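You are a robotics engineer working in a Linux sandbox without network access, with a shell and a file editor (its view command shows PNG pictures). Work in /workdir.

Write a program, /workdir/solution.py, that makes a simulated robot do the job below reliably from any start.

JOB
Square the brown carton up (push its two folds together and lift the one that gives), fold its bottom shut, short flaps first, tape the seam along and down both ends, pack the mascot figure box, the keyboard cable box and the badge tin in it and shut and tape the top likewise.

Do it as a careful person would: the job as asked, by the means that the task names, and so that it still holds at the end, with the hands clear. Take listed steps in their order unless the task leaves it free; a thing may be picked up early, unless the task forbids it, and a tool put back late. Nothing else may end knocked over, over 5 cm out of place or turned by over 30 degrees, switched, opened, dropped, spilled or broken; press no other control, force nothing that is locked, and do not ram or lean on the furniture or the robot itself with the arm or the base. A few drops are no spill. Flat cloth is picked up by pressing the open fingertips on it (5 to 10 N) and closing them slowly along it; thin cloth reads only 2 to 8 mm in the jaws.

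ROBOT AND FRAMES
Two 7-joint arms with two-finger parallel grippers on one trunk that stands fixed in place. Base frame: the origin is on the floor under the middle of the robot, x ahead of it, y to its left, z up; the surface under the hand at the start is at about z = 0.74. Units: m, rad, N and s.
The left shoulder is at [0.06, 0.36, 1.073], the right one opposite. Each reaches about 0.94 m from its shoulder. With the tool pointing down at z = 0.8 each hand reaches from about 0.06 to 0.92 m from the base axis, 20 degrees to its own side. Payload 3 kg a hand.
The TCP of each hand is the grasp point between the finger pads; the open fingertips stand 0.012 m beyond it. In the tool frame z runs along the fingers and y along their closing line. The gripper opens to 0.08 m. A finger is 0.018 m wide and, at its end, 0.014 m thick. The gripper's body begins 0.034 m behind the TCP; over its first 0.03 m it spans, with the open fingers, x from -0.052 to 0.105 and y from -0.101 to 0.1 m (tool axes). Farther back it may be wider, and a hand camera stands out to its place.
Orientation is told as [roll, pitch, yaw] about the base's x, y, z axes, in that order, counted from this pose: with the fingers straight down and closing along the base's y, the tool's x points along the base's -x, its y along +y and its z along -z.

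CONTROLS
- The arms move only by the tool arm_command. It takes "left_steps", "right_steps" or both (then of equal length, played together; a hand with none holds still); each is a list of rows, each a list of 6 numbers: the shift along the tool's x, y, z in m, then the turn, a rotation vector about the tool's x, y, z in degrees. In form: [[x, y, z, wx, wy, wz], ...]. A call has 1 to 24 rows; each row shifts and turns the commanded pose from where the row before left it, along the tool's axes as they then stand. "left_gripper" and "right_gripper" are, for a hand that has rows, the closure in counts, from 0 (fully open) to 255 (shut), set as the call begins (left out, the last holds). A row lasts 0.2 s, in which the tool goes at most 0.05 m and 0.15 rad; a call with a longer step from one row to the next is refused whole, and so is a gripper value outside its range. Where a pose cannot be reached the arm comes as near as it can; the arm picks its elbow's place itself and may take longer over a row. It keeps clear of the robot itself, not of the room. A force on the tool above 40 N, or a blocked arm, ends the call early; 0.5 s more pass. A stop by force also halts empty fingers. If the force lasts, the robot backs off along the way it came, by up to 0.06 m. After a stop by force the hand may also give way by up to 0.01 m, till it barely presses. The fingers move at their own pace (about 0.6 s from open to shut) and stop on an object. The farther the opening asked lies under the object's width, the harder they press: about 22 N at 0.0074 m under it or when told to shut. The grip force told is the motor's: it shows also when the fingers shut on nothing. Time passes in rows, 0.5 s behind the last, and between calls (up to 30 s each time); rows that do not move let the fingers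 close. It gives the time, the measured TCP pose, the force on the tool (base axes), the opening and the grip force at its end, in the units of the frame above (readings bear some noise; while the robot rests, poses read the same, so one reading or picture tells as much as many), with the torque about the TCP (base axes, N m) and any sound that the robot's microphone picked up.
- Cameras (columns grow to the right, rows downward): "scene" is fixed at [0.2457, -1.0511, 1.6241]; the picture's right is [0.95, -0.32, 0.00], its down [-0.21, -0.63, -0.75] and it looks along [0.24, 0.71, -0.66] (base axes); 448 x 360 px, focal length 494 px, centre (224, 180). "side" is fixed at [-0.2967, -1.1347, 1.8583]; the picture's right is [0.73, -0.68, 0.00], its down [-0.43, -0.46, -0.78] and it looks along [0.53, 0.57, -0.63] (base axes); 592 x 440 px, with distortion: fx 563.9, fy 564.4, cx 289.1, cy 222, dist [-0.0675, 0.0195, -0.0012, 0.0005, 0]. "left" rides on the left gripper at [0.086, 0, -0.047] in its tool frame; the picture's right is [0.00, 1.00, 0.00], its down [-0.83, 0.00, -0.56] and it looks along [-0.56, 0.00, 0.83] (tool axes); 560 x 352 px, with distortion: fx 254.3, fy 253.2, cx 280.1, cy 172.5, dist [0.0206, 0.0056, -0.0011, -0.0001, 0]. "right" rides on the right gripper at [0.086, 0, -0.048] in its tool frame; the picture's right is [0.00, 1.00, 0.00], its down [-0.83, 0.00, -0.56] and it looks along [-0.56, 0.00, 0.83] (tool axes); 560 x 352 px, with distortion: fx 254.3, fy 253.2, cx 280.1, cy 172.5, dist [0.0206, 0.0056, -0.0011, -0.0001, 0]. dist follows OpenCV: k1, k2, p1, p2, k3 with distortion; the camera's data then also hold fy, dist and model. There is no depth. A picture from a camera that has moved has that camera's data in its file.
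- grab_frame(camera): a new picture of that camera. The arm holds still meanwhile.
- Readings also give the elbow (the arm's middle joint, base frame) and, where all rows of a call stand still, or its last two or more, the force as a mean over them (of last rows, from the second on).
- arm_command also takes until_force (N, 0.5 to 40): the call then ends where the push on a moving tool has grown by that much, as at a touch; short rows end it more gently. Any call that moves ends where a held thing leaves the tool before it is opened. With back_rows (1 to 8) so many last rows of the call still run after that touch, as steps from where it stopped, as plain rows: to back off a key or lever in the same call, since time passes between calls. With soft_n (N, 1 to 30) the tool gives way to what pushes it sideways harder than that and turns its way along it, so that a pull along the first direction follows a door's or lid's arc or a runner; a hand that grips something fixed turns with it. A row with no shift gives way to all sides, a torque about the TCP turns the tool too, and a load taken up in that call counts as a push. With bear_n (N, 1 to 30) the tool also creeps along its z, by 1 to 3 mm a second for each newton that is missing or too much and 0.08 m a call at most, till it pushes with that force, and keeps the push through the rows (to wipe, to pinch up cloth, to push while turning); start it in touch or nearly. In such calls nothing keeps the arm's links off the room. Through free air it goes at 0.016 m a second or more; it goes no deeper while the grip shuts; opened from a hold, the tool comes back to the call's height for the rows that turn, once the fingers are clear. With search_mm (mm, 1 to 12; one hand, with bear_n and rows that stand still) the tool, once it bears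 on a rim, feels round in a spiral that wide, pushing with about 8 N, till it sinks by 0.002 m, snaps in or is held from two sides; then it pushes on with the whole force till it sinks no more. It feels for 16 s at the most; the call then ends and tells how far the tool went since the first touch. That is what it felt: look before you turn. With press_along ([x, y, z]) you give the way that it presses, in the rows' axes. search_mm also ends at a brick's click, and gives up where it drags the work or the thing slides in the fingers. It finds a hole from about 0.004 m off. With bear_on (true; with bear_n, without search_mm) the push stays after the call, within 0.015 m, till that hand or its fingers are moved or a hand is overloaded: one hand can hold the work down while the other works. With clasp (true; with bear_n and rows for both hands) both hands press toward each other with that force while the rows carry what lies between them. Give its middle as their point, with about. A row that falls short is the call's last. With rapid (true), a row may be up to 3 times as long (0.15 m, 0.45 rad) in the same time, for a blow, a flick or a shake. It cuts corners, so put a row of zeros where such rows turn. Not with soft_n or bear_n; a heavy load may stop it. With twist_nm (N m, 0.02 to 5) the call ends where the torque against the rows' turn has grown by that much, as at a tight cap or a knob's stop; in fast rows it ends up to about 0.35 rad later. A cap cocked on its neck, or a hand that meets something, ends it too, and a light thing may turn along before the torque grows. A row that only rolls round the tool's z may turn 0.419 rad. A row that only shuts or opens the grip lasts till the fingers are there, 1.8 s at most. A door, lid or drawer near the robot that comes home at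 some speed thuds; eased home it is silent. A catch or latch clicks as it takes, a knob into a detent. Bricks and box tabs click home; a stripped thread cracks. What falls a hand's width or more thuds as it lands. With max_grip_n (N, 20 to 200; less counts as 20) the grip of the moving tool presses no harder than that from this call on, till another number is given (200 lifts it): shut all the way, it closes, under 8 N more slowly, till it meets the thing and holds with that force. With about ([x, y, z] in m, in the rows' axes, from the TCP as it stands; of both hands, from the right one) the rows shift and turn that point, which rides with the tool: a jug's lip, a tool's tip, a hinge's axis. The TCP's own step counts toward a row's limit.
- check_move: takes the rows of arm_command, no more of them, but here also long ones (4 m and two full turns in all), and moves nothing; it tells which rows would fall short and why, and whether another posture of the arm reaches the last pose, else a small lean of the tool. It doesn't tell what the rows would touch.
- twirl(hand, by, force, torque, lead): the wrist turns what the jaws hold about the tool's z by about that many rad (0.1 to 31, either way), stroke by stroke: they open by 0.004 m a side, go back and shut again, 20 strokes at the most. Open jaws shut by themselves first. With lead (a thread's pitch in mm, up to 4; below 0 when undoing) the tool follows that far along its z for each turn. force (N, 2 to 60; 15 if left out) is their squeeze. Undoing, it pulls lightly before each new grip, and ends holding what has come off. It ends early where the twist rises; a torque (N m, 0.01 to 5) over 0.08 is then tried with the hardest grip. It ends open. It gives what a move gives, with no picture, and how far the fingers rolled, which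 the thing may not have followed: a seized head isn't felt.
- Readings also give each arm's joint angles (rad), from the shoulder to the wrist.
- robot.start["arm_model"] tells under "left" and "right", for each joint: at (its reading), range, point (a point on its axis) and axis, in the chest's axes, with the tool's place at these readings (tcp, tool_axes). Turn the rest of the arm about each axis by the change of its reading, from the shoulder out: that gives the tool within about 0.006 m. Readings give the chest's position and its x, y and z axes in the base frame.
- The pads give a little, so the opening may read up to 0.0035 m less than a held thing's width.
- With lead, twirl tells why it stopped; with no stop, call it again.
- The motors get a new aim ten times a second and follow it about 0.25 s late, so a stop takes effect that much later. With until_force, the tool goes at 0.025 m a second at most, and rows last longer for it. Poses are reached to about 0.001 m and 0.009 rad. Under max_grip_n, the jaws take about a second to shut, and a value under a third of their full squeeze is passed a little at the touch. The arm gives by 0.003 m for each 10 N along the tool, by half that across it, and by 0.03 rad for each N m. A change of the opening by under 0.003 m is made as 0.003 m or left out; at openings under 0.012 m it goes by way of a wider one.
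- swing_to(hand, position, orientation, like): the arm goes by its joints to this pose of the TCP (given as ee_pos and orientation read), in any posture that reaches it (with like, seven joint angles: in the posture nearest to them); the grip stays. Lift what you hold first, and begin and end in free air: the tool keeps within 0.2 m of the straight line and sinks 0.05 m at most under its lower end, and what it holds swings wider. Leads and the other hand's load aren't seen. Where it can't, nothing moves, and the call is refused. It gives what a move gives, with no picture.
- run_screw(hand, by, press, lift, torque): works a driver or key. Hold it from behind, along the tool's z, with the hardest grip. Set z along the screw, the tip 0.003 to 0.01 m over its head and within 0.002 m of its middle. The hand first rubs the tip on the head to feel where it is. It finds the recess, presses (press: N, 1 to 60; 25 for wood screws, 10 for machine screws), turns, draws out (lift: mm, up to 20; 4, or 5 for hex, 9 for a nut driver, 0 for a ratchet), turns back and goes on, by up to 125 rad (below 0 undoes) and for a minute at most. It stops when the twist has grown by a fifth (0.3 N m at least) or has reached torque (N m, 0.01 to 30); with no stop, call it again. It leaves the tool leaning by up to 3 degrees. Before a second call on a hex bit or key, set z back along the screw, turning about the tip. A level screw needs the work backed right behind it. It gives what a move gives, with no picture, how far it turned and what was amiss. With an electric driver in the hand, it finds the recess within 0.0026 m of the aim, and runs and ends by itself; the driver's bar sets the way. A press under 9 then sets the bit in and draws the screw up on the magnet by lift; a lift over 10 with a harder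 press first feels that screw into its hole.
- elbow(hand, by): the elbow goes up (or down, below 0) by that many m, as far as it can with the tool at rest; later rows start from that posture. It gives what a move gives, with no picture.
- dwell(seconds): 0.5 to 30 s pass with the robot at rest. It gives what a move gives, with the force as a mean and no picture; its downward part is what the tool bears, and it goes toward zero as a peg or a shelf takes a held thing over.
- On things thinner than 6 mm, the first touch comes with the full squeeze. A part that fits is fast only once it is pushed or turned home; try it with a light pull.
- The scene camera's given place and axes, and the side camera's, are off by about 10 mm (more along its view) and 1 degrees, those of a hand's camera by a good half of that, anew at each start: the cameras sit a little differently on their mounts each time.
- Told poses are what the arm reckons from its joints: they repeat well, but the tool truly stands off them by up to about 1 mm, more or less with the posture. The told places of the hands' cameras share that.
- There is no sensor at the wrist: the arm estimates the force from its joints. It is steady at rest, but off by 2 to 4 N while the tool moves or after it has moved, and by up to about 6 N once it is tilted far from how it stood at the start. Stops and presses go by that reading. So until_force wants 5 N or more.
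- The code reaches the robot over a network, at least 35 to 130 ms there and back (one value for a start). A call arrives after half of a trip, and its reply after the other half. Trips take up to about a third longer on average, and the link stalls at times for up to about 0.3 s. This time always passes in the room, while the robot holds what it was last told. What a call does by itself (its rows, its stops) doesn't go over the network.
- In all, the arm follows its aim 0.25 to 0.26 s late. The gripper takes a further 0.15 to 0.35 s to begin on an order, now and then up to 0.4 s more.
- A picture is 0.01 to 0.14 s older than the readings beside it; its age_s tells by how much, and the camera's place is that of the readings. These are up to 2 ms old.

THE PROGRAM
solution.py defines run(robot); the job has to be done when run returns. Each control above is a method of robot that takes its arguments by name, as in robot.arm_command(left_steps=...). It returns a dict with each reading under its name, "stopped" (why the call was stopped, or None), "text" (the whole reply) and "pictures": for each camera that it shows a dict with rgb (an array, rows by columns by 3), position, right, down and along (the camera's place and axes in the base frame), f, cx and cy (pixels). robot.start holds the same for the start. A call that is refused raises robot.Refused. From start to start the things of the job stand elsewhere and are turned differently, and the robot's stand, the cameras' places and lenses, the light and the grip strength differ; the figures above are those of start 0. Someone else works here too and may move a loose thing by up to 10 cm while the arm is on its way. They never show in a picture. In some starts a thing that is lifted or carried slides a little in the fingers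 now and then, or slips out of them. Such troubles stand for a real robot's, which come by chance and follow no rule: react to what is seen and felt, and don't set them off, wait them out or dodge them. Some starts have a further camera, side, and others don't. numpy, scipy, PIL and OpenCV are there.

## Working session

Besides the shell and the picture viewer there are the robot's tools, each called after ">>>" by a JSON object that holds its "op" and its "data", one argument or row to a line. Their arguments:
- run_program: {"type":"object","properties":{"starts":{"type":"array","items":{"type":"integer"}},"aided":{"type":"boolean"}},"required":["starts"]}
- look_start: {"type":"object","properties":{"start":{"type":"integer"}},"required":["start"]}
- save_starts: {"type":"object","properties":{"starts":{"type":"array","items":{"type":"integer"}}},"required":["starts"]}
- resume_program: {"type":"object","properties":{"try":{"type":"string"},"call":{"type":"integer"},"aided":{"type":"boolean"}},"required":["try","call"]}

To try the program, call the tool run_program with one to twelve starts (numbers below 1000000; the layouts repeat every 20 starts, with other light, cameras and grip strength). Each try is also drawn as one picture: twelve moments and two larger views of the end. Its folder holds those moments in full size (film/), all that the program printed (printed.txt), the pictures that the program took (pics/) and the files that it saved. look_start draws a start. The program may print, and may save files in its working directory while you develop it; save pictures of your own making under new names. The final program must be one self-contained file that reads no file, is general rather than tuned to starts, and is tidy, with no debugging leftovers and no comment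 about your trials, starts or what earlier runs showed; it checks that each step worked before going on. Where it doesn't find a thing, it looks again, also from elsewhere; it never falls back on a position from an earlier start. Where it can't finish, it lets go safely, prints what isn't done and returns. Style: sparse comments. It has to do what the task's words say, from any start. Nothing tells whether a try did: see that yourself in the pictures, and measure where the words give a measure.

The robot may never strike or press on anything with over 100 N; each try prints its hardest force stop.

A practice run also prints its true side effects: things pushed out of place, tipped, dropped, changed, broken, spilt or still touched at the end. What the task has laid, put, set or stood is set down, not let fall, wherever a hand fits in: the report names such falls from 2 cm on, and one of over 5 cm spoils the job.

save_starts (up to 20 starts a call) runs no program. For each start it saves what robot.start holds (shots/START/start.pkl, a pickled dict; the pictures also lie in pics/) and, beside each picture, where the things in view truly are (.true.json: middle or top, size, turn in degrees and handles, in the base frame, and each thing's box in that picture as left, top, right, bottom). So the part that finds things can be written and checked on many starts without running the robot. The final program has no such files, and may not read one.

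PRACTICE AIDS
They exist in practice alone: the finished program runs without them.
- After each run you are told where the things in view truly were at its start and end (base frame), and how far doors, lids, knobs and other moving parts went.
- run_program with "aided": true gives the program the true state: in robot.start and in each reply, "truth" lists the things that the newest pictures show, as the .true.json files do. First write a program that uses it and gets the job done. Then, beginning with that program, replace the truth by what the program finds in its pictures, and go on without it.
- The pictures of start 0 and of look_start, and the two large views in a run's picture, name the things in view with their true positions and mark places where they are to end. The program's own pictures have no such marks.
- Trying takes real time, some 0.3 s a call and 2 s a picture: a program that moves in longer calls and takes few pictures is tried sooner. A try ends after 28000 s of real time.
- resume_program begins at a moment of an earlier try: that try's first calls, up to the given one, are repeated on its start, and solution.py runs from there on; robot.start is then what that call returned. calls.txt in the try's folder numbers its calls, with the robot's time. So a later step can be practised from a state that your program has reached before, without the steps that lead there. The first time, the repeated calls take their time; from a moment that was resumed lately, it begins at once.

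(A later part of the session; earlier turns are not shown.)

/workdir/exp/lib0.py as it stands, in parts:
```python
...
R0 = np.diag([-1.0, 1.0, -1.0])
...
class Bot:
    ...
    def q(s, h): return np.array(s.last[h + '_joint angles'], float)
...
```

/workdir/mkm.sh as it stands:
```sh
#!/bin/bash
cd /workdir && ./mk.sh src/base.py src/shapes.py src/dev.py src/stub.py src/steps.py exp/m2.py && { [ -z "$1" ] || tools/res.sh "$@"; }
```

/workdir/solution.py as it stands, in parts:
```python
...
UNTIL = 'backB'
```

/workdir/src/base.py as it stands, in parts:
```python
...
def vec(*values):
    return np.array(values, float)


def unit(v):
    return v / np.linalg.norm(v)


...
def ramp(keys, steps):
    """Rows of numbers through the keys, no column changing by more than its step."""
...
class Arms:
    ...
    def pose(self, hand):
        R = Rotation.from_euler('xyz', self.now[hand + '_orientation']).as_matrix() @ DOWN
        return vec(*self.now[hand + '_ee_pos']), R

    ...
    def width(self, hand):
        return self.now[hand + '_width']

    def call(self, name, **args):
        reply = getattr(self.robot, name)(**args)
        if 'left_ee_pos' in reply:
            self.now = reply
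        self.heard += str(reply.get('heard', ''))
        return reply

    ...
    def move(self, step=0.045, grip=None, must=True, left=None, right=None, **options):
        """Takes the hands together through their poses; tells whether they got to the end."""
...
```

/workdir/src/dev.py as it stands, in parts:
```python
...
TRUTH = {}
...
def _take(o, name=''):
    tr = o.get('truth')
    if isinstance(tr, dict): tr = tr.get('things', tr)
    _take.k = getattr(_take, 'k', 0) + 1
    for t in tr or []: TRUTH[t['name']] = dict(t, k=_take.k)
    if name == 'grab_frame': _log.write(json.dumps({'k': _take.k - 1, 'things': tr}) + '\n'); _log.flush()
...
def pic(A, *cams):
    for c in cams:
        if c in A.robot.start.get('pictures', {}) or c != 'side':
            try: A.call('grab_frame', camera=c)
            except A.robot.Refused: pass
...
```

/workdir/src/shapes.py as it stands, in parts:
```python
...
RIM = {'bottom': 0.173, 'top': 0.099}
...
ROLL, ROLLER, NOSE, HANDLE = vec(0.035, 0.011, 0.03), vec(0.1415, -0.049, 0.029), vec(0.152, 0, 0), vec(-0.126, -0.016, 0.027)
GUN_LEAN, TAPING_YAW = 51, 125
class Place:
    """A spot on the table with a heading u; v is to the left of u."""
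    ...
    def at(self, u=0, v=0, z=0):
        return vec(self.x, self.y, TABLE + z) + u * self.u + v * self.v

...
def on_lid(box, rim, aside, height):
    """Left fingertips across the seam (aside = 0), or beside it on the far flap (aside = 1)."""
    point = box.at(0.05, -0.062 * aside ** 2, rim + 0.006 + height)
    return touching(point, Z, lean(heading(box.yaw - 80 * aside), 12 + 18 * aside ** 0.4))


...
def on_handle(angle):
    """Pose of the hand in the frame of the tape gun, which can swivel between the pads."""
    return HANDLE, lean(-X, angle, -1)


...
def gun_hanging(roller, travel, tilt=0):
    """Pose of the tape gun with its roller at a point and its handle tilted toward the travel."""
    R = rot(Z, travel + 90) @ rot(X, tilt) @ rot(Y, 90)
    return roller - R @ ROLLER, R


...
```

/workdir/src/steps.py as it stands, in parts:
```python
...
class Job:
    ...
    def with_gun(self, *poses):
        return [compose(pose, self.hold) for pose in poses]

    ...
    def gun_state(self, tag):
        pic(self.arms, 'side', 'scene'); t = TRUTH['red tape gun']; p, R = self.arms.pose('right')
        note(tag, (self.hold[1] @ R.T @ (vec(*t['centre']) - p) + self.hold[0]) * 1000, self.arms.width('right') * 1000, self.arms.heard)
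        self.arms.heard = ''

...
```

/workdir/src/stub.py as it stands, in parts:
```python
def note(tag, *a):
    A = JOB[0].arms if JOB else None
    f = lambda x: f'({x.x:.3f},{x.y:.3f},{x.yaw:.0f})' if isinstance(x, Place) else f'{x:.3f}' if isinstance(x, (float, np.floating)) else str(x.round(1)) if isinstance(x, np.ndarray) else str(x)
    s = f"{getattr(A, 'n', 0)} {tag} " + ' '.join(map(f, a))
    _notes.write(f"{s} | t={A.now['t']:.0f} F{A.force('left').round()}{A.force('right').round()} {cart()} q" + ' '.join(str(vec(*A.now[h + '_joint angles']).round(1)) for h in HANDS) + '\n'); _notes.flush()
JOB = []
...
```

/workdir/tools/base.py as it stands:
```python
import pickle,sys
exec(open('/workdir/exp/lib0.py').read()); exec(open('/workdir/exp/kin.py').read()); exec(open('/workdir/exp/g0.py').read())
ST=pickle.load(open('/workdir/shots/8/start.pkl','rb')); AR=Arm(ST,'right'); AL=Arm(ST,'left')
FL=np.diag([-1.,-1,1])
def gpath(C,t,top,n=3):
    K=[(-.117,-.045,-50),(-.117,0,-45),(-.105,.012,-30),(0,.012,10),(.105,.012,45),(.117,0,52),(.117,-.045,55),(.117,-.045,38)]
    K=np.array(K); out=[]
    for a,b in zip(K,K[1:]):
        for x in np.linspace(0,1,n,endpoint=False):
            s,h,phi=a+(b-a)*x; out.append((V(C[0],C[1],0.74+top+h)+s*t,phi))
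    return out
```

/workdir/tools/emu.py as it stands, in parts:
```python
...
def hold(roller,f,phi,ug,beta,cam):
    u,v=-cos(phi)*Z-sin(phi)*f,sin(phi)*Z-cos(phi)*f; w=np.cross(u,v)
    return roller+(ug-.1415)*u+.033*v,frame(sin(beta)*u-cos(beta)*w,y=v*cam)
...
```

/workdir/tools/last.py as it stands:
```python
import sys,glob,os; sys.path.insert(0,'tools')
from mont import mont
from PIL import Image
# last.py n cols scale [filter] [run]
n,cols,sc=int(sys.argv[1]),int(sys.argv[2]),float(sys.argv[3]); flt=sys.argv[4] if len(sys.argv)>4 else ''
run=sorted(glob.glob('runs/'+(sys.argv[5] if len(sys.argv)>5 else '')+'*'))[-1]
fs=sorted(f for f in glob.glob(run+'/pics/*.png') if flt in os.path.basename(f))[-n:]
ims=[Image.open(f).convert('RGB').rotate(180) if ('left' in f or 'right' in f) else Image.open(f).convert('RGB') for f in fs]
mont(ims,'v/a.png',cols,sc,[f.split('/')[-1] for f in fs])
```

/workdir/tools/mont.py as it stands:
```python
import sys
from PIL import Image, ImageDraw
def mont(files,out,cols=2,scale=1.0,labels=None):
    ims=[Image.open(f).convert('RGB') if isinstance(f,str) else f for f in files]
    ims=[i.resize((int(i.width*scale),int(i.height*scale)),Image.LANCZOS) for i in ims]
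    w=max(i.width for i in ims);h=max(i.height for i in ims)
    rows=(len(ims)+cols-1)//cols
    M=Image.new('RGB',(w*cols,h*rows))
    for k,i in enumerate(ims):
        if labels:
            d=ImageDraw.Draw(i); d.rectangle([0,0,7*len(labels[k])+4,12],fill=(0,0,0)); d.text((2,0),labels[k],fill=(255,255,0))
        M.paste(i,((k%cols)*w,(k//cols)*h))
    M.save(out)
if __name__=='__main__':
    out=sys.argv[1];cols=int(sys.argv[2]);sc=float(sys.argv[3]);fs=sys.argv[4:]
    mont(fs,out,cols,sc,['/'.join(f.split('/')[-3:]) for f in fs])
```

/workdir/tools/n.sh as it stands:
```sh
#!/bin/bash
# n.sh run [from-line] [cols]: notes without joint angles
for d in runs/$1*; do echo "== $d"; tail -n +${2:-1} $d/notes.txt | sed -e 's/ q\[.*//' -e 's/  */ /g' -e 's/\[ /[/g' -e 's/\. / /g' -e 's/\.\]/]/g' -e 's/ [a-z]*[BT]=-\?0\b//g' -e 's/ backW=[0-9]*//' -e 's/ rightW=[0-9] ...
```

View /workdir/v/a.png

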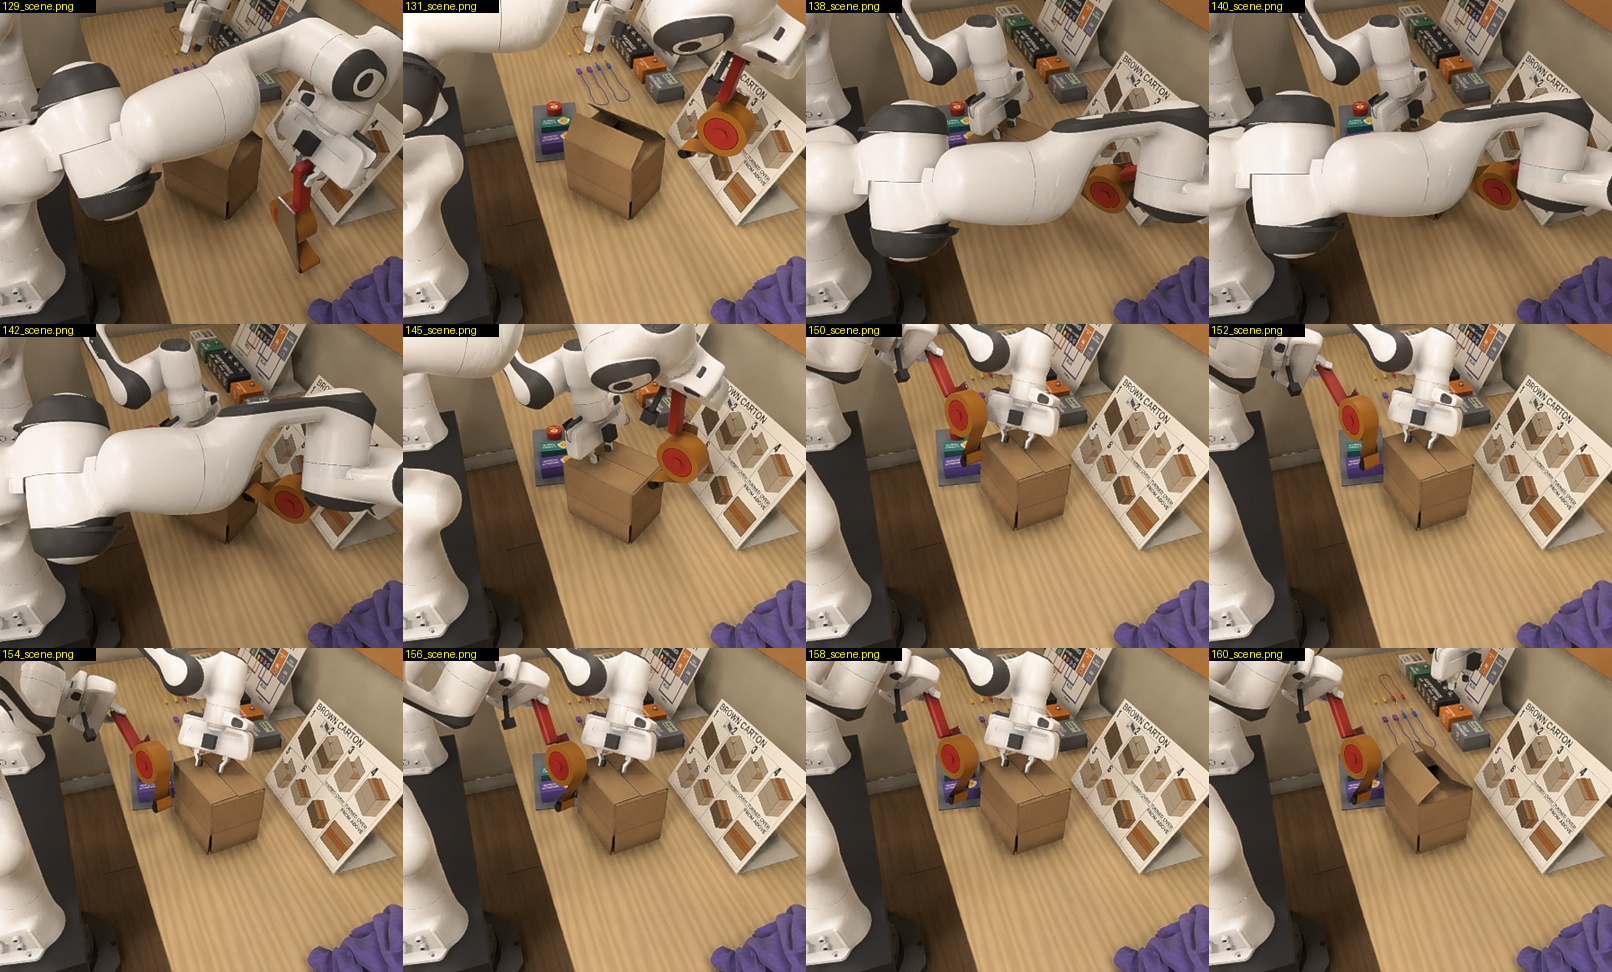

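```bash
cd /workdir
cat > exp/h2.py <<'E'
def run(robot):
    J = Job(robot); JOB.append(J); A = J.arms; _take(robot.start); A.n = 108
    box = J.box = Place(.549, -.213, 125); rim = RIM['bottom']; J.hold = on_handle(GUN_LEAN)
    A.aim['left'] = on_lid(box, rim, 0, -.008)
    def roll(step, *keys):
        A.move(step, right=J.with_gun(*[gun_hanging(box.at(s, 0, rim + 0.006 + h), box.yaw, tilt) for s, h, tilt in ramp(keys, (0.05, 0.05, 5))[1:]]))
        A.call('dwell', seconds=.5); pic(A, 'right'); J.gun_state(str(keys[-1]))
    roll(0.03, (-0.2, 0.06, -10), (-0.17, 0.02, -30), (-0.145, -0.055, -54))
    for s in (-.113, -.108, -.102):
        roll(.005, (-.13, -.055, -54), (s, -.055, -54), (s, -.04, -54))
        if 'rip' in open('notes.txt').read(): break
        roll(.01, (s, -.04, -54), (-.13, -.04, -54), (-.13, -.055, -54))
E
./mk.sh src/base.py src/shapes.py src/dev.py src/stub.py src/steps.py exp/h2.py; grep -h -i "heard" runs/03[0-5]*/printed.txt | cut -c1-200 | head
```

```text
heard: snap
c -117.3 -4.6 Fe -6.7 -4.5 [-1.3 -1.6 20.7] heard: rip
top -69.1 9.5 Fe -4.1 2.7 [-1.3 -1.8 20.3] heard: rip, rip
c -113.5 -7.9 Fe -12.4 -5.7 [-2.4 -2.1 14.3] heard: rip
top -73.6 -1.9 Fe -11.7 -3.5 [-2.3 -3.  14.3] heard: rip
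```

>>> {"op": "resume_program", "data": {
  "try": "064_start0",
  "call": 108,
  "aided": true
}}

```text
start 0: the program ran to its end; ended at 218 s after 28 calls; force stops 0; side effects: prize carton back bottom is still touched; prize carton front bottom is still touched; prize tape gun is still touched; picture: runs/065_start0/film.png
truly, at the start (base frame, m): brown carton middle [0.515, -0.175, 0.742], turned -90.0 degrees; mascot figure box middle [0.445, 0.007, 0.767], turned 174.0 degrees; brown carton inside top [0.47, -0.175, 0.818], turned -90.0 degrees; keyboard cable box middle [0.461, 0.1, 0.762], turned 170.0 degrees; badge tin middle [0.477, 0.194, 0.761], turned 170.0 degrees; prize board middle [0.461, 0.1, 0.743], turned 170.0 degrees; brown carton back top flap middle [0.604, -0.325, 0.751], turned to 0.0 degrees (shut 90.0, open 0.0); brown carton back wall middle [0.515, -0.325, 0.751], turned to 178.0 degrees (shut 90.0, open 0.0); brown carton right wall middle [0.515, -0.355, 0.744], turned to 2.0 degrees (shut 90.0, open 0.0); brown carton front top flap middle [0.604, -0.175, 0.742], turned to 0.0 degrees (shut 90.0, open 0.0); brown carton left top flap middle [0.6, -0.145, 0.748], turned to 0.0 degrees (shut 90.0, open 0.0); purple lead middle [0.655, 0.295, 0.743]; brown carton left wall middle [0.515, -0.145, 0.748], turned to 2.0 degrees (shut 90.0, open 0.0); brown carton back bottom flap middle [0.426, -0.325, 0.751], turned to 0.0 degrees (shut 90.0, open 0.0); brown carton right bottom flap middle [0.43, -0.355, 0.744], turned to -0.0 degrees (shut 90.0, open 0.0); red tape gun middle [0.535, -0.525, 0.769], turned 10.0 degrees
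truly, at the end (base frame, m): brown carton middle [0.486, -0.257, 0.866], turned -55.0 degrees; mascot figure box middle [0.445, 0.007, 0.767], turned 174.0 degrees; brown carton inside top [0.549, -0.213, 0.911], turned -55.0 degrees; keyboard cable box middle [0.461, 0.1, 0.762], turned 170.0 degrees; badge tin middle [0.477, 0.194, 0.761], turned 170.0 degrees; brown carton left bottom flap middle [0.51, -0.157, 0.913], turned to 90.0 degrees (shut 90.0, open 0.0); brown carton back bottom flap middle [0.581, -0.191, 0.917], turned to 90.3 degrees (shut 90.0, open 0.0); brown carton front bottom flap middle [0.517, -0.235, 0.917], turned to 90.3 degrees (shut 90.0, open 0.0); brown carton left wall middle [0.488, -0.125, 0.866], turned to 89.9 degrees (shut 90.0, open 0.0); brown carton back wall middle [0.612, -0.169, 0.866], turned to 90.1 degrees (shut 90.0, open 0.0); brown carton right bottom flap middle [0.588, -0.269, 0.913], turned to 90.0 degrees (shut 90.0, open 0.0); red tape gun middle [0.717, -0.443, 0.894], turned 121.0 degrees; brown carton right wall middle [0.61, -0.3, 0.866], turned to 89.9 degrees (shut 90.0, open 0.0); brown carton left top flap middle [0.488, -0.125, 0.781], turned to 0.0 degrees (shut 90.0, open 0.0); brown carton back top flap middle [0.611, -0.169, 0.778], turned to 1.0 degrees (shut 90.0, open 0.0); brown carton front top flap middle [0.487, -0.256, 0.778], turned to 1.1 degrees (shut 90.0, open 0.0)
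truly, parts that move: brown carton back top flap turns from 90 (shut) to 0 (open) degrees: 0 at the start, 0 to 1 on the way, 1 at the end; brown carton back wall turns from 90 (shut) to 0 (open) degrees: 178 at the start, 90.1 to 178 on the way, 90.1 at the end; brown carton right wall turns from 90 (shut) to 0 (open) degrees: 2 at the start, 2 to 89.9 on the way, 89.9 at the end; brown carton front top flap turns from 90 (shut) to 0 (open) degrees: 0 at the start, 0 to 1.3 on the way, 1.1 at the end; brown carton left top flap turns from 90 (shut) to 0 (open) degrees: 0 at the start, 0 to 0 on the way, 0 at the end; brown carton left wall turns from 90 (shut) to 0 (open) degrees: 2 at the start, 2 to 89.9 on the way, 89.9 at the end; brown carton back bottom flap turns from 90 (shut) to 0 (open) degrees: 0 at the start, 0 to 90.3 on the way, 90.3 at the end; brown carton right bottom flap turns from 90 (shut) to 0 (open) degrees: -0 at the start, -0 to 90 on the way, 90 at the end
```

```bash
cd /workdir && tools/n.sh 065 1 130; python3 tools/last.py 8 3 0.9 right 065
```

```text
== runs/065_start0
112 (-0.145, -0.055, -54) [0.8 2.8 25.5] 21.800 | t=197 F[-1 -0 14][-1 1 -2] C[0.486, -0.257, 0.866] -55.0 90 backB=90 backT=1 fro
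116 (-0.113, -0.04, -54) [0.7 8.2 25.4] 22.600 | t=201 F[-1 0 14][-0 -0 -4] C[0.486, -0.257, 0.866] -55.0 90 backB=90 backT=1 fron
120 (-0.13, -0.055, -54) [0.1 8.5 24.8] 22.600 | t=204 F[-1 0 14][-2 1 -3] C[0.486, -0.257, 0.866] -55.0 90 backB=90 backT=1 front
124 (-0.108, -0.04, -54) [-0.1 12.1 25 ] 23.400 | t=208 F[-1 0 14][2 -1 -5] C[0.486, -0.257, 0.866] -55.0 90 backB=90 backT=1 fron
128 (-0.13, -0.055, -54) [0.4 12.5 24.3] 23.400 | t=211 F[-1 0 14][-2 0 -2] C[0.486, -0.257, 0.866] -55.0 90 backB=90 backT=1 fron
132 (-0.102, -0.04, -54) [-0.6 16.1 23.1] 24.600 | t=214 F[-1 0 14][0 -2 -5] C[0.486, -0.257, 0.866] -55.0 90 backB=90 backT=1 fro
136 (-0.13, -0.055, -54) [-0.7 16.6 22 ] 24.600 | t=218 F[-1 0 14][-2 2 -1] C[0.486, -0.257, 0.866] -55.0 90 backB=90 backT=1 fron
```

View /workdir/v/a.png

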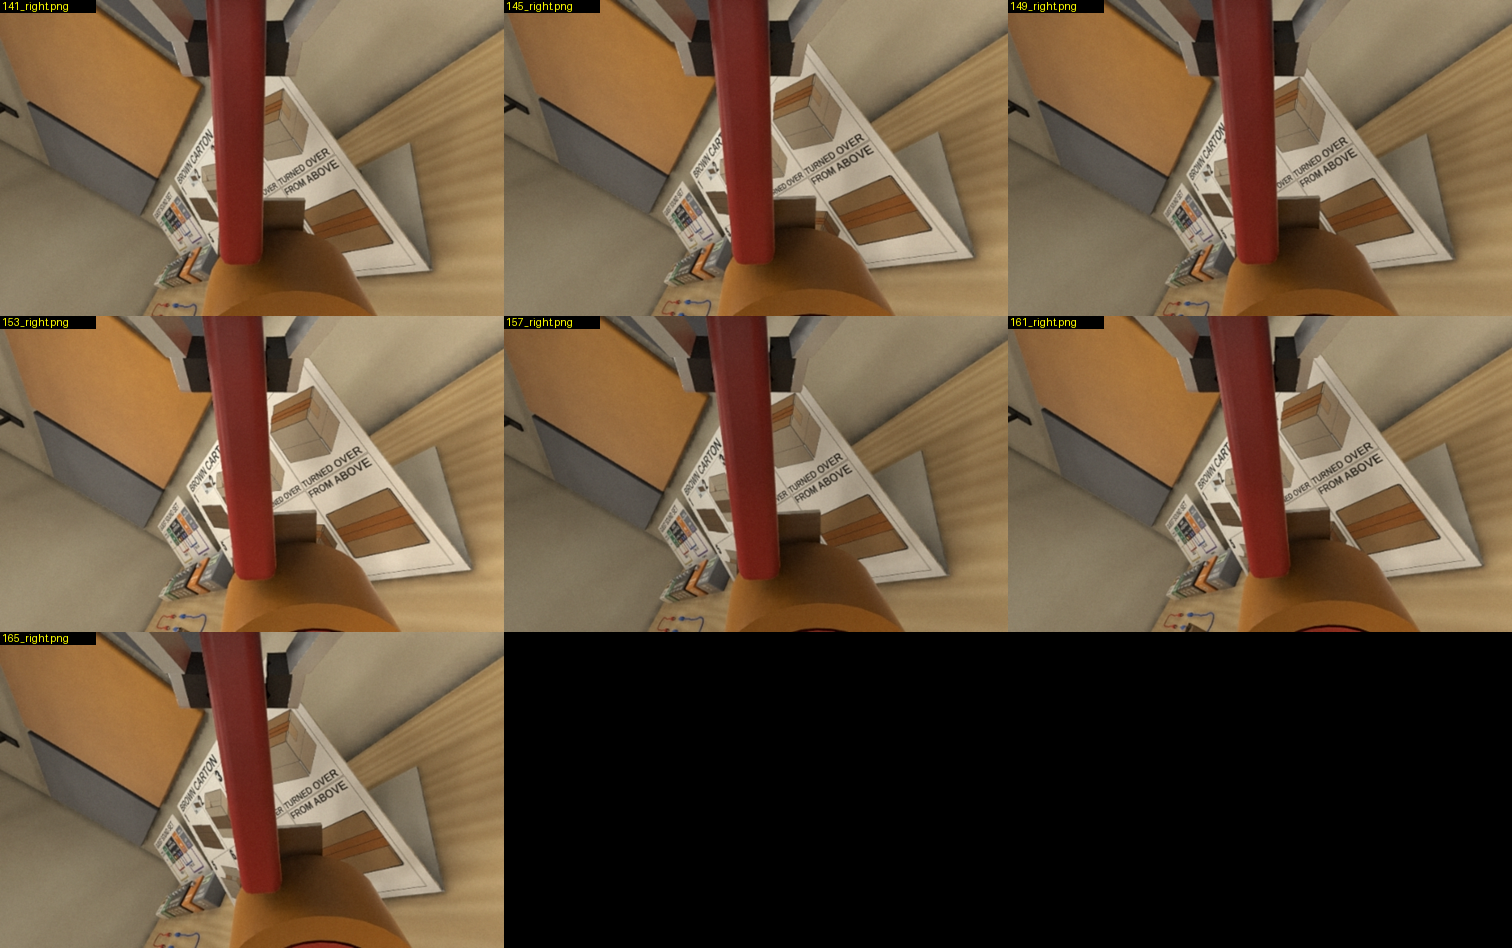

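```bash
cd /workdir && for r in 029 030 031 032 033 034 035; do echo "== $r"; cut -c1-150 runs/${r}_*/printed.txt | head -16; done; cat exp/g0.py | head -50
```

```text
== 029
press [-2.5 -1.9  7.5] [1.3 5.3 5.3] 
    C [0.345, -0.122, 0.866] -110.0 90 backB=90 backW=91 frontB=90 frontT=1 leftB=90 leftW=89 rightB=90 rightT=-0 rightW=89
left off [-1.4 -2.8  0.6] [-0.4  3.6  4.4] 
    C [0.345, -0.122, 0.866] -110.0 90 backB=90 backW=91 frontB=90 frontT=1 leftB=90 leftW=89 rightB=90 rightT=-0 rightW=89
[look] t=164.9 
    l [0.3512 0.0055 0.9105] err [-1.   0.4 -2.8] F [-1.5 -2.3 -0.1]
    r [ 0.4624 -0.0214  1.1054] err [-0.2  1.4  1.5] F [0.5 1.6 6. ]
mid [-1.8 -1.5 -0.1] [2.  5.  9.4] 
    C [0.344, -0.122, 0.866] -110.0 90 backB=90 backW=91 frontB=90 frontT=1 leftB=90 leftT=0 leftW=89 rightB=90 rightT=-0 rightW=89
    gun in tool: centre [-43.  17.  -2.] handle [50. -0. -3.] yaw 71.0 tilt 90 w 0.0218 G 38.3 M [-0.26 -0.26  0.32]
== 030
edge [-1.7 -1.1 -0.3] [1.8 1.8 1.7] 
    C [0.342, -0.121, 0.866] -110.0 90 backB=90 backW=91 frontB=90 frontT=2 leftB=90 leftW=89 rightB=90 rightT=-0 rightW=89
hold [-2.7 -0.3 13.4] [0.  1.7 1.8] 
    C [0.342, -0.121, 0.866] -110.0 90 backB=90 backW=91 frontB=90 frontT=1 leftB=90 leftW=89 rightB=90 rightT=-0 rightW=89
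corner [-2.3 -0.8 14.3] [ 0.2  1.6 -3.4] 
    C [0.342, -0.121, 0.866] -110.0 90 backB=90 backW=91 frontB=90 frontT=1 leftB=90 leftW=89 rightB=90 rightT=-0 rightW=89
down [-1.7 -1.1 14.1] [ 1.2  0.9 -1.2] 
    C [0.342, -0.121, 0.866] -110.0 90 backB=90 backW=91 frontB=90 frontT=1 leftB=90 leftW=89 rightB=90 rightT=-0 rightW=89
    gun in tool: centre [-44.  17.  -2.] handle [50.  0. -2.] yaw 71.0 tilt 90 w 0.0218 G 38.1 M [-0.97 -0.22  0.42]
40 [-2.  -1.9 14.3] [-3.1 -2.1 -3.9] 
    C [0.342, -0.121, 0.866] -110.0 90 backB=90 backW=91 frontB=90 frontT=1 leftB=90 leftW=89 rightB=90 rightT=-0 rightW=89
.3961, 1.353]
right joints allow a turn about the tool's z of: [2.618, -4.538]
chest position: [0.0001, -0.0, 1.0729]
chest axes: [[1.0, 0.0, 0.0], [0.0, 1.0, 0.0002], [0.0, -0.0002, 1.0]]
heard: snap
== 031
free -130.0 -80.1 Fe -0.9 -3.3 [-0.6  0.3 19.9] 
wall -119.5 -81.7 Fe -5.5 -2.0 [-0.3 -0.3 20.2] 
a -119.3 -61.6 Fe -7.3 -4.2 [-0.5 -0.4 20.1] 
b -117.9 -37.1 Fe -6.1 -4.1 [-0.5 -0.3 20.1] 
c -117.3 -4.6 Fe -6.7 -4.5 [-1.3 -1.6 20.7] heard: rip
    C [0.345, -0.123, 0.866] -110.0 90 backB=90 backW=91 frontB=90 frontT=1 leftB=90 leftW=89 rightB=90 rightT=-0 rightW=89
top -69.1 9.5 Fe -4.1 2.7 [-1.3 -1.8 20.3] heard: rip, rip
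== 032
free -132.2 -54.7 Fe -2.5 -3.2 [-0.7  0.  15.1] 
wall -118.9 -58.1 Fe -9.0 -2.3 [-1.   0.3 15.3] 
c -113.5 -7.9 Fe -12.4 -5.7 [-2.4 -2.1 14.3] heard: rip
top -73.6 -1.9 Fe -11.7 -3.5 [-2.3 -3.  14.3] heard: rip
    C [0.345, -0.124, 0.866] -110.0 90 backB=90 backW=91 frontB=90 frontT=1 leftB=90 leftW=89 rightB=90 rightT=-0 rightW=89
edge 100.0 -25.8 Fe -4.5 -1.4 [-2.2 -0.9 -1. ] 
    C [0.258, -0.36, 0.862] -100.0 88 backB=90 backW=91 frontB=90 frontT=1 leftB=90 leftW=89 rightB=90 rightT=0 rightW=89
hold 100.6 -26.6 Fe -2.8 -1.6 [-1.  -2.5 -0.5] 
corner 105.5 -21.4 Fe -4.9 3.4 [-1.2 -3.7 -0.8] 
down 111.4 -30.3 Fe -7.9 3.7 [-2.3 -1.9 -0.4] 
48 111.2 -33.7 Fe -5.4 4.8 [-2.4 -0.7  0.4] 
38 116.7 -79.7 Fe -2.2 -2.0 [-1.9 -2.2  0.8] 
off 150.6 -79.4 Fe -3.4 -2.6 [-2.4 -2.2  0.6] 
    C [0.25, -0.438, 0.862] -97.0 88 backB=90 backW=90 frontB=90 frontT=-1 leftB=90 leftW=90 rightB=90 rightT=1 rightW=90
    gun in tool: centre [-49.  18.  -2.] handle [44.  0. -2.] yaw 70.0 tilt 90 w 0.0218 G 37.9 M [-0.89 -0.12  0.08]
    C [0.251, -0.442, 0.861] -99.0 88 backB=90 backT=0 backW=90 frontB=90 frontT=-1 leftB=90 leftT=-2 leftW=90 rightB=90 rightT=1 rightW=90
== 033
free [-132.   -1.  -55.] dp [15. -1. 25.] dR [-0.1  9.   0.1] F [-2. -1. -3.] M [ 0.4 -0.3  0.3] w 0.0218 L [ 0. -1. 15.] 
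wall [-119.   -2.  -57.] dp [13. -2. 22.] dR [-0.3  8.9 -0. ] F [-6.  2. -2.] M [ 0.3 -0.2  0.3] w 0.0218 L [-0. -1. 15.] 
c [-116.   -1.   -8.] dp [19. -1. 22.] dR [-0.  10.2  0.3] F [-10.  -0.  -5.] M [0.2 0.6 0.2] w 0.0221 L [ 2. -1. 15.] rip
k [-114.   -0.    0.] dp [23. -1. 21.] dR [0.1 9.7 0.2] F [-11.   1.  -2.] M [0.1 0.3 0. ] w 0.0224 L [ 2. -1. 15.] 
k [-109.   -1.    5.] dp [27. -1. 18.] dR [-0.1  9.1  0. ] F [-8. -1. -2.] M [ 0.1 -0.   0.1] w 0.0221 L [ 3. -0. 14.] rip
k [-108.   -1.    5.] dp [29. -1. 15.] dR [-0.1 10.2  0.1] F [-11.   0.  -1.] M [0.2 0.5 0.1] w 0.0221 L [ 2. -1. 14.] 
top [-94.  -2.   7.] dp [28. -1. 14.] dR [-0.5 10.8  0.2] F [-14.   2.  12.] M [0.1 0.7 0. ] w 0.0238 L [ 2. -1. 15.] 
top [-74.  -1.   3.] dp [31. -1.  4.] dR [-0.1 10.8 -0. ] F [-13.  -1.   8.] M [0.4 0.9 0.3] w 0.0261 L [ 3.  0. 14.] 
    C [0.345, -0.123, 0.866] -110.0 90 backB=90 backW=91 frontB=90 frontT=1 leftB=90 leftW=89 rightB=90 rightT=-0 rightW=89
    gun in tool: centre [-36.  26.  -2.] handle [ 51. -11.  -2.] yaw 72.0 tilt 90 w 0.0261 G 37.7 M [ 0.67 -0.67  0.28]
[] t=165.2 
    l [ 0.4001 -0.1811  0.933 ] err [-1.  -1.2  3.5] F [-0.6 -2.5 13.7] q [-1.15 -0.59  2.2   2.08 -0.62  0.46 -1.39]
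    r [ 0.4511 -0.0513  1.109 ] err [-11.5 -28.5   4.1] F [ 3.8 12.   8.4] q [-0.24  0.61  0.69  1.67  0.77  2.1   0.92]
wait [-74.  -1.   3.] dp [31. -1.  4.] dR [-0.2 10.9 -0. ] F [-12.  -1.   9.] M [0.5 0.9 0.2] w 0.0261 L [ 3. -0. 15.] 
== 034
{'stopped': None, 'text': 'right hand would fall short: row 4, 5, 6, 7, 8 (row 4: the arm would meet the other arm; short by 0.008 m and 0.035 rad; no
t: 154.6
left_ee_pos: [0.4007, -0.1798, 0.9334]
left_orientation: [0.003, 0.785, -3.122]
left_force: [-2.0, -1.7, 6.8]
left_wrist_torque: [0.2, -0.42, 0.48]
left_width: 0.0799
left_grasp_force: 0.1
left_joint angles: [-1.152, -0.588, 2.194, 2.084, -0.623, 0.456, -1.386]
left_elbow: [0.034, 0.1361, 1.3089]
right_ee_pos: [0.5086, 0.1089, 0.9912]
right_orientation: [-1.573, 0.904, -1.915]
right_force: [1.5, 1.9, -1.3]
right_wrist_torque: [-0.71, -0.45, 0.08]
right_width: 0.0218
right_grasp_force: 37.8
== 035
SHORT ["row 4 (row 4: the arm would meet the robot's body; short by 0.019 m and 0.0 rad)"]
0 [-68.  -0.   9.] dR [ 0.  -0.9  0.5] F [-3. -0.  6.] C [ -1. -78. -53.] -110.0 
mid [38. -0. 10.] dR [-0.1  0.3  0.4] F [-6.  0. 10.] C [ -1. -78. -53.] -110.0 rip, rip
edge [92.  0. 10.] dR [0.1 0.7 0.3] F [-4.  0.  3.] C [ -1. -78. -53.] -110.0 rip
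corner [118.   1.  -2.] dR [-0.1 -0.1  0.2] F [-2.  2. -2.] C [ -1. -81. -53.] -110.0 
down [117.   0. -40.] dR [-0.2  0.   0.1] F [-2. -2. -3.] C [ -3. -80. -53.] -109.0 
down [117.   1. -75.] dR [-0.2 -0.1  0.1] F [-2.  1. -2.] C [ -3. -80. -53.] -109.0 
52 [116.   1. -75.] dR [-0.1  0.2  0.1] F [-1.  1. -5.] C [ -4. -80. -53.] -109.0 
46 [116.  -0. -75.] dR [-0.2  0.1  0.5] F [-1.  1. -4.] C [ -4. -80. -53.] -109.0 
40 [116.   1. -75.] dR [0.1 0.1 0.5] F [-3.  1. -4.] C [ -8. -80. -53.] -109.0 
34 [115.   1. -74.] dR [-0.1  0.2  0.3] F [-0. -0. -4.] C [-15. -80. -53.] -108.0 
off [150.   1. -76.] dR [-0.1 -0.2  0.2] F [-7. -0. -2.] C [-15. -80. -53.] -108.0 snap
    C [0.347, -0.108, 0.866] -108.0 90 backB=90 backW=91 frontB=90 frontT=1 leftB=90 leftT=0 leftW=89 rightB=90 rightT=-0 rightW=89
away [198.  52.  29.] dR [0.1 0.2 0.4] F [-0. -0. -3.] C [-15. -80. -53.] -108.0 
    gun in tool: centre [-45.  16. 277.] handle [ 48.  -2. 277.] yaw 0.0 tilt 0 w 0.0518 G 0.1 M [-0.32  0.39  0.01]
    C [0.347, -0.108, 0.866] -108.0 90 backB=90 backT=1 backW=91 frontB=90 frontT=1 leftB=90 leftT=0 leftW=89 rightB=90 rightT=-0 rightW=89
def gunpose(roller,t,phi,ug=-0.045,beta=0):
    u=-np.cos(np.radians(phi))*Z-np.sin(np.radians(phi))*t; v=np.sin(np.radians(phi))*Z-np.cos(np.radians(phi))*t; w=np.cross(u,v)
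    return roller+(ug-0.1415)*u+0.033*v, frame(-w*np.cos(np.radians(beta))+u*np.sin(np.radians(beta)),y=v)
def gun(b):
    g=b.truth['red tape gun']; p,R=b.pose('right')
    c=R.T@(V(*g['centre'])-p); h=R.T@(V(*g['handles'][0])-p)
    print('    gun in tool: centre',(c*1000).round(),'handle',(h*1000).round(),'yaw',g['yaw'],'tilt',g['tilt'],'w',b.last['right_width'],'G',b.last['right_grasp_force'],'M',V(*b.last['right_wrist_torque']))
    for n,t in b.truth.items():
        if 'tape' in n and n!='red tape gun': print('    ',t)
class Gun:
    def __init__(s,b,r,psi,phi): s.b=b; s.st=np.r_[r,psi,phi]
    def pose(s,x): return gunpose(x[:3],hdir(x[3]),x[4])
    def to(s,*keys,step=0.02,**kw):
        P=[]
        for k in keys:
            k=np.array([s.st[i] if k[i] is None else k[i] for i in range(5)],float); d=np.abs(k-s.st)
            n=int(np.ceil(max(np.linalg.norm(d[:3])/step,d[3]/6,d[4]/6,1)))
            P+=[s.pose(s.st+(k-s.st)*i/n) for i in range(1,n+1)]; s.st=k
        return s.b.play({'right':P},**kw)
def lean(d,tau,cam=1):
    c,s=np.cos(np.radians(tau)),np.sin(np.radians(tau))
    return frame(-(c*Z+s*d),x=cam*(c*d-s*Z))
def touch(P,m,R):
    return P-R@V(-0.009*np.clip(8*(m@R[:,0]),-1,1),0,0.012),R
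def say(b,tag): print(tag,b.force('left'),b.force('right'),(b.last['stopped'] or '')[:70]); cart(b)
```

```bash
cd /workdir && cat >> src/dev.py <<'E'
def true_hold(J, cams=('scene',)):
    pic(J.arms, *cams); t = TRUTH['red tape gun']; p, R = J.arms.pose('right'); H, R0 = on_handle(GUN_LEAN)
    c, h = [R0 @ R.T @ (vec(*q) - p) for q in (t['centre'], t['handles'][0])]
    want = vec(0, 0, .029) - H
    Q = Rotation.from_rotvec(np.cross(unit(want), unit(c))); J.hold = (H, Q.as_matrix().T @ R0)
    return Q.as_rotvec(degrees=True)[1:], np.linalg.norm(c) * 1000
def roller_at(J):
    p, R = J.arms.pose('right'); q = p + R @ J.hold[1].T @ (ROLLER - J.hold[0]) - J.box.at()
    return vec(q @ J.box.u, q @ J.box.v, q[2]) * 1000
E
cat > exp/h2.py <<'E'
def run(robot):
    J = Job(robot); JOB.append(J); A = J.arms; _take(robot.start); A.n = 108
    box = J.box = Place(.549, -.213, 125); rim = RIM['bottom']; J.hold = on_handle(GUN_LEAN)
    A.aim['left'] = on_lid(box, rim, 0, -.008)
    def roll(step, *keys):
        ok = A.move(step, right=J.with_gun(*[gun_hanging(box.at(s, 0, rim + 0.006 + h), box.yaw, tilt) for s, h, tilt in ramp(keys, (0.05, 0.05, 5))[1:]]), must=False)
        note(str(keys[-1]), ok, *true_hold(J), roller_at(J), A.width('right') * 1000, A.heard)
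    roll(0.03, (-0.2, 0.06, -10), (-0.17, 0.02, -30), (-0.145, -0.06, -54))
    for t in (-62, -72, -80):
        roll(.02, (-.145, -.06, -54), (-.13, -.06, t))
        roll(.005, (-.13, -.06, t), (-.113, -.06, t))
        roll(.005, (-.113, -.06, t), (-.116, -.04, t))
        roll(.005, (-.116, -.04, t), (-.116, -.01, t))
        roll(.02, (-.116, -.01, t), (-.14, .04, -20))
        if 'rip' in A.heard: break
        roll(.02, (-.14, .04, -20), (-.145, -.06, -54))
E
./mk.sh src/base.py src/shapes.py src/dev.py src/stub.py src/steps.py exp/h2.py
```

```text
(no output)
```

>>> {"op": "resume_program", "data": {
  "try": "064_start0",
  "call": 108,
  "aided": true
}}

```text
start 0: the program ran to its end; ended at 239 s after 38 calls; force stops 0; side effects: prize carton back bottom is still touched; prize carton front bottom is still touched; prize tape gun is still touched; picture: runs/066_start0/film.png
truly, at the start (base frame, m): brown carton middle [0.515, -0.175, 0.742], turned -90.0 degrees; mascot figure box middle [0.445, 0.007, 0.767], turned 174.0 degrees; brown carton inside top [0.47, -0.175, 0.818], turned -90.0 degrees; keyboard cable box middle [0.461, 0.1, 0.762], turned 170.0 degrees; badge tin middle [0.477, 0.194, 0.761], turned 170.0 degrees; prize board middle [0.461, 0.1, 0.743], turned 170.0 degrees; brown carton back top flap middle [0.604, -0.325, 0.751], turned to 0.0 degrees (shut 90.0, open 0.0); brown carton back wall middle [0.515, -0.325, 0.751], turned to 178.0 degrees (shut 90.0, open 0.0); brown carton right wall middle [0.515, -0.355, 0.744], turned to 2.0 degrees (shut 90.0, open 0.0); brown carton front top flap middle [0.604, -0.175, 0.742], turned to 0.0 degrees (shut 90.0, open 0.0); brown carton left top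 flap middle [0.6, -0.145, 0.748], turned to 0.0 degrees (shut 90.0, open 0.0); purple lead middle [0.655, 0.295, 0.743]; brown carton left wall middle [0.515, -0.145, 0.748], turned to 2.0 degrees (shut 90.0, open 0.0); brown carton back bottom flap middle [0.426, -0.325, 0.751], turned to 0.0 degrees (shut 90.0, open 0.0); brown carton right bottom flap middle [0.43, -0.355, 0.744], turned to -0.0 degrees (shut 90.0, open 0.0); red tape gun middle [0.535, -0.525, 0.769], turned 10.0 degrees
truly, at the end (base frame, m): brown carton middle [0.486, -0.257, 0.866], turned -55.0 degrees; mascot figure box middle [0.445, 0.007, 0.767], turned 174.0 degrees; brown carton inside top [0.548, -0.213, 0.911], turned -55.0 degrees; keyboard cable box middle [0.461, 0.1, 0.762], turned 170.0 degrees; badge tin middle [0.477, 0.194, 0.761], turned 170.0 degrees; brown carton left bottom flap middle [0.509, -0.157, 0.913], turned to 90.0 degrees (shut 90.0, open 0.0); brown carton back bottom flap middle [0.58, -0.19, 0.917], turned to 90.3 degrees (shut 90.0, open 0.0); brown carton front bottom flap middle [0.517, -0.235, 0.917], turned to 90.3 degrees (shut 90.0, open 0.0); brown carton left wall middle [0.487, -0.125, 0.866], turned to 89.9 degrees (shut 90.0, open 0.0); brown carton back wall middle [0.612, -0.168, 0.866], turned to 90.1 degrees (shut 90.0, open 0.0); brown carton right bottom flap middle [0.588, -0.269, 0.913], turned to 90.0 degrees (shut 90.0, open 0.0); red tape gun middle [0.709, -0.433, 0.923], turned 122.0 degrees; brown carton right wall middle [0.61, -0.3, 0.866], turned to 89.9 degrees (shut 90.0, open 0.0); brown carton left top flap middle [0.487, -0.125, 0.781], turned to 0.0 degrees (shut 90.0, open 0.0); brown carton front top flap middle [0.486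, -0.256, 0.778], turned to 1.3 degrees (shut 90.0, open 0.0); brown carton right top flap middle [0.61, -0.3, 0.781], turned to 0.0 degrees (shut 90.0, open 0.0)
truly, parts that move: brown carton back top flap turns from 90 (shut) to 0 (open) degrees: 0 at the start, 0 to 0 on the way, 0 at the end; brown carton back wall turns from 90 (shut) to 0 (open) degrees: 178 at the start, 90.1 to 178 on the way, 90.1 at the end; brown carton right wall turns from 90 (shut) to 0 (open) degrees: 2 at the start, 2 to 89.9 on the way, 89.9 at the end; brown carton front top flap turns from 90 (shut) to 0 (open) degrees: 0 at the start, 0 to 1.4 on the way, 1.3 at the end; brown carton left top flap turns from 90 (shut) to 0 (open) degrees: 0 at the start, 0 to 0 on the way, 0 at the end; brown carton left wall turns from 90 (shut) to 0 (open) degrees: 2 at the start, 2 to 89.9 on the way, 89.9 at the end; brown carton back bottom flap turns from 90 (shut) to 0 (open) degrees: 0 at the start, 0 to 90.3 on the way, 90.3 at the end; brown carton right bottom flap turns from 90 (shut) to 0 (open) degrees: -0 at the start, -0 to 90 on the way, 90 at the end
```

```bash
cd /workdir && tools/n.sh 066 1 150; python3 tools/last.py 2 2 1.5 scene 066
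```

```text
== runs/066_start0
110 (-0.145, -0.06, -54) True [1.5 1.4] 128.651 [-149 -5.1 112.1] 21.800 | t=196 F[-1 1 15][-1 0 -2] C[0.486, -0.257, 0.866] -55.0 90 backB=90 frontB=
112 (-0.13, -0.06, -62) True [1.2 1.4] 128.421 [-131.5 3 117.8] 21.800 | t=197 F[-1 0 14][-1 0 -4] C[0.486, -0.257, 0.866] -55.0 90 backB=90 frontB=90
114 (-0.113, -0.06, -62) True [1.6 4.9] 128.548 [-123.3 0.8 101.1] 23.000 | t=199 F[-1 1 14][2 -3 -4] C[0.486, -0.257, 0.866] -55.0 90 backB=90 frontB
116 (-0.116, -0.04, -62) True [2.5 6.8] 129.274 [-123 -0 127.3] 24.200 | t=201 F[-1 2 15][-0 -1 -5] C[0.486, -0.257, 0.866] -55.0 90 backB=90 frontB=9
118 (-0.116, -0.01, -62) True [3.3 9.4] 129.509 [-124.2 -1.7 153.4] 25.400 | t=203 F[-1 1 14][1 -2 -6] C[0.486, -0.257, 0.866] -55.0 90 backB=90 front
120 (-0.14, 0.04, -20) True [5.2 2.9] 131.363 [-113 -6.5 235.1] 22.600 | t=207 F[-0 1 14][-1 0 -5] C[0.486, -0.257, 0.866] -55.0 90 backB=90 frontB=90
122 (-0.145, -0.06, -54) True [4.8 2.5] 131.790 [-144.7 2.8 119 ] 22.200 | t=210 F[-2 0 15][-2 1 -2] C[0.486, -0.257, 0.866] -55.0 90 backB=90 frontB=
124 (-0.13, -0.06, -72) False [5.1 2.7] 131.867 [-138.1 0.7 116.1] 22.200 | t=212 F[-1 1 14][-2 0 -3] C[0.486, -0.257, 0.866] -55.0 90 backB=90 frontB
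126 (-0.113, -0.06, -72) False [4.9 6 ] 131.215 [-125 2.5 100.3] 23.800 | t=214 F[-1 1 14][3 -4 -2] C[0.486, -0.257, 0.866] -55.0 90 backB=90 frontB=9
128 (-0.116, -0.04, -72) False [4.9 8.6] 131.105 [-124.2 1.5 100.6] 25.000 | t=215 F[-2 1 15][3 -4 -3] C[0.486, -0.257, 0.866] -55.0 90 backB=90 front
130 (-0.116, -0.01, -72) False [5.4 11.6] 130.026 [-123.4 0.8 105 ] 26.500 | t=217 F[-2 1 14][2 -5 -5] C[0.486, -0.257, 0.866] -55.0 90 backB=90 front
132 (-0.14, 0.04, -20) False [8 15.1] 130.173 [-124 -11.6 135.5] 28.100 | t=218 F[-2 3 14][2 -4 -4] C[0.486, -0.257, 0.866] -55.0 90 backB=90 frontB=9
134 (-0.145, -0.06, -54) True [10.9 8.7] 131.205 [-127.5 -15.3 147.4] 25.000 | t=225 F[-1 2 14][-1 0 -4] C[0.486, -0.257, 0.866] -55.0 90 backB=90 fro
136 (-0.13, -0.06, -80) False [10.7 8.5] 132.209 [-126.7 -15 150.4] 25.000 | t=226 F[-1 1 13][-0 0 -4] C[0.486, -0.257, 0.866] -55.0 90 backB=90 front
138 (-0.113, -0.06, -80) False [10.9 8.8] 132.143 [-125.5 -13 145.5] 25.000 | t=227 F[-2 2 14][1 -2 -3] C[0.486, -0.257, 0.866] -55.0 90 backB=90 fron
140 (-0.116, -0.04, -80) False [11.3 10.3] 132.490 [-125.9 -14 137.5] 25.400 | t=229 F[-0 2 14][0 -1 -4] C[0.486, -0.257, 0.866] -55.0 90 backB=90 fro
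142 (-0.116, -0.01, -80) False [11.4 10.1] 132.151 [-125.6 -14 137.7] 25.400 | t=230 F[-1 2 15][1 -3 -4] C[0.486, -0.257, 0.866] -55.0 90 backB=90 fro
144 (-0.14, 0.04, -20) False [12 11.6] 131.910 [-125.8 -14.8 132.3] 26.100 | t=232 F[-2 2 13][1 -1 -4] C[0.486, -0.257, 0.866] -55.0 90 backB=90 front
146 (-0.145, -0.06, -54) False [13.8 7.7] 133.074 [-132.1 -9.7 147.1] 24.600 | t=238 F[-1 1 13][1 2 -3] C[0.486, -0.257, 0.866] -55.0 90 backB=90 fron
```

View /workdir/v/a.png

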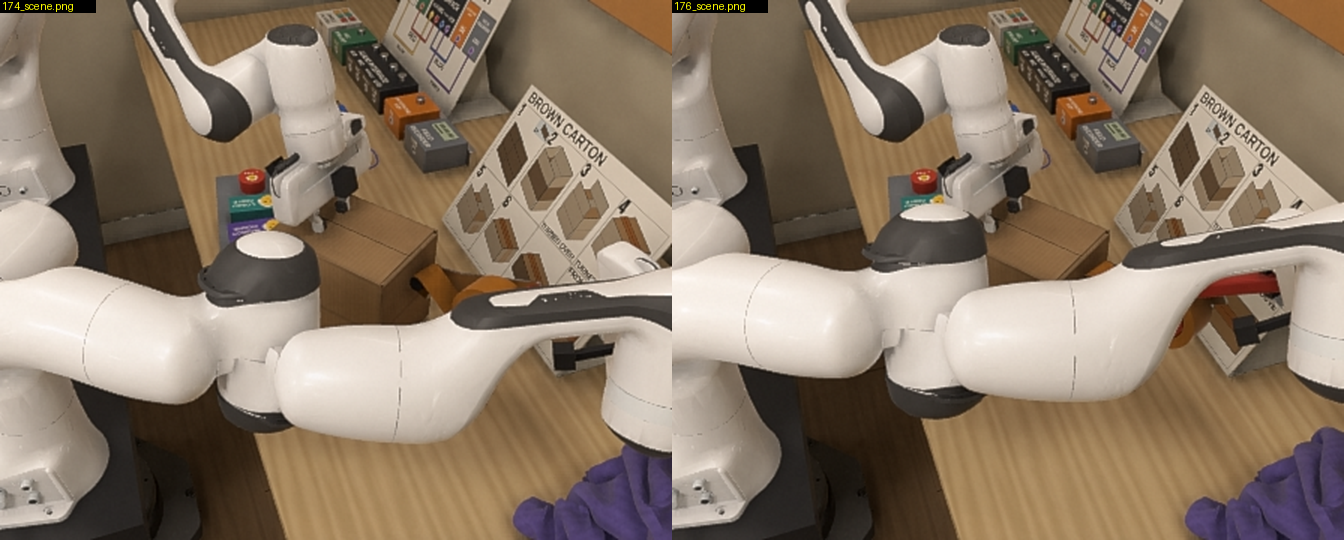

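```bash
cd /workdir && ls runs/031*/pics runs/033*/pics runs/029*/pics | tr '\n' ' '; cat > /tmp/z.py <<'E'
from PIL import Image
import glob
a=Image.open('runs/064_start0/pics/145_scene.png').crop((220,70,350,210)).resize((650,700),Image.LANCZOS)
b=Image.open('runs/064_start0/pics/131_scene.png').crop((290,90,420,230)).resize((650,700),Image.LANCZOS)
c=Image.open('runs/066_start0/pics/174_scene.png').crop((240,120,370,260)).resize((650,700),Image.LANCZOS)
m=Image.new('RGB',(1950,700)); [m.paste(x,(650*i,0)) for i,x in enumerate((b,a,c))]; m.save('v/a.png')
E
python3 /tmp/z.py; ls exp; sed -n 1,30p exp/g4.py 2>/dev/null
```

```text
runs/029_start8/pics: 140_side.json 140_side.png 145_left.json 145_left.png 147_left.json 147_left.png 148_scene.json 148_scene.png 149_side.json 149_side.png  runs/031_start8/pics: 131_scene.json 131_scene.png 143_left.json 143_left.png  runs/033_start8/pics: 132_scene.json 132_scene.png 143_side.json 143_side.png 144_right.json 144_right.png 145_left.json 145_left.png e1.py
e10.py
e11.py
e12.py
e13.py
e14.py
e15.py
e16.py
e17.py
e18.py
e19.py
e2.py
e20.py
e21.py
e22.py
e23.py
e24.py
e25.py
e26.py
e3.py
e4.py
e5.py
e6.py
e7.py
e8.py
e9.py
f1.py
f2.py
g0.py
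h1.py
h2.py
kin.py
lib0.py
m1.py
m2.py
o1.py
p1.py
p2.py
p3.py
r1.py
s1.py
t1.py
t2.py
t3.py
t4.py
```

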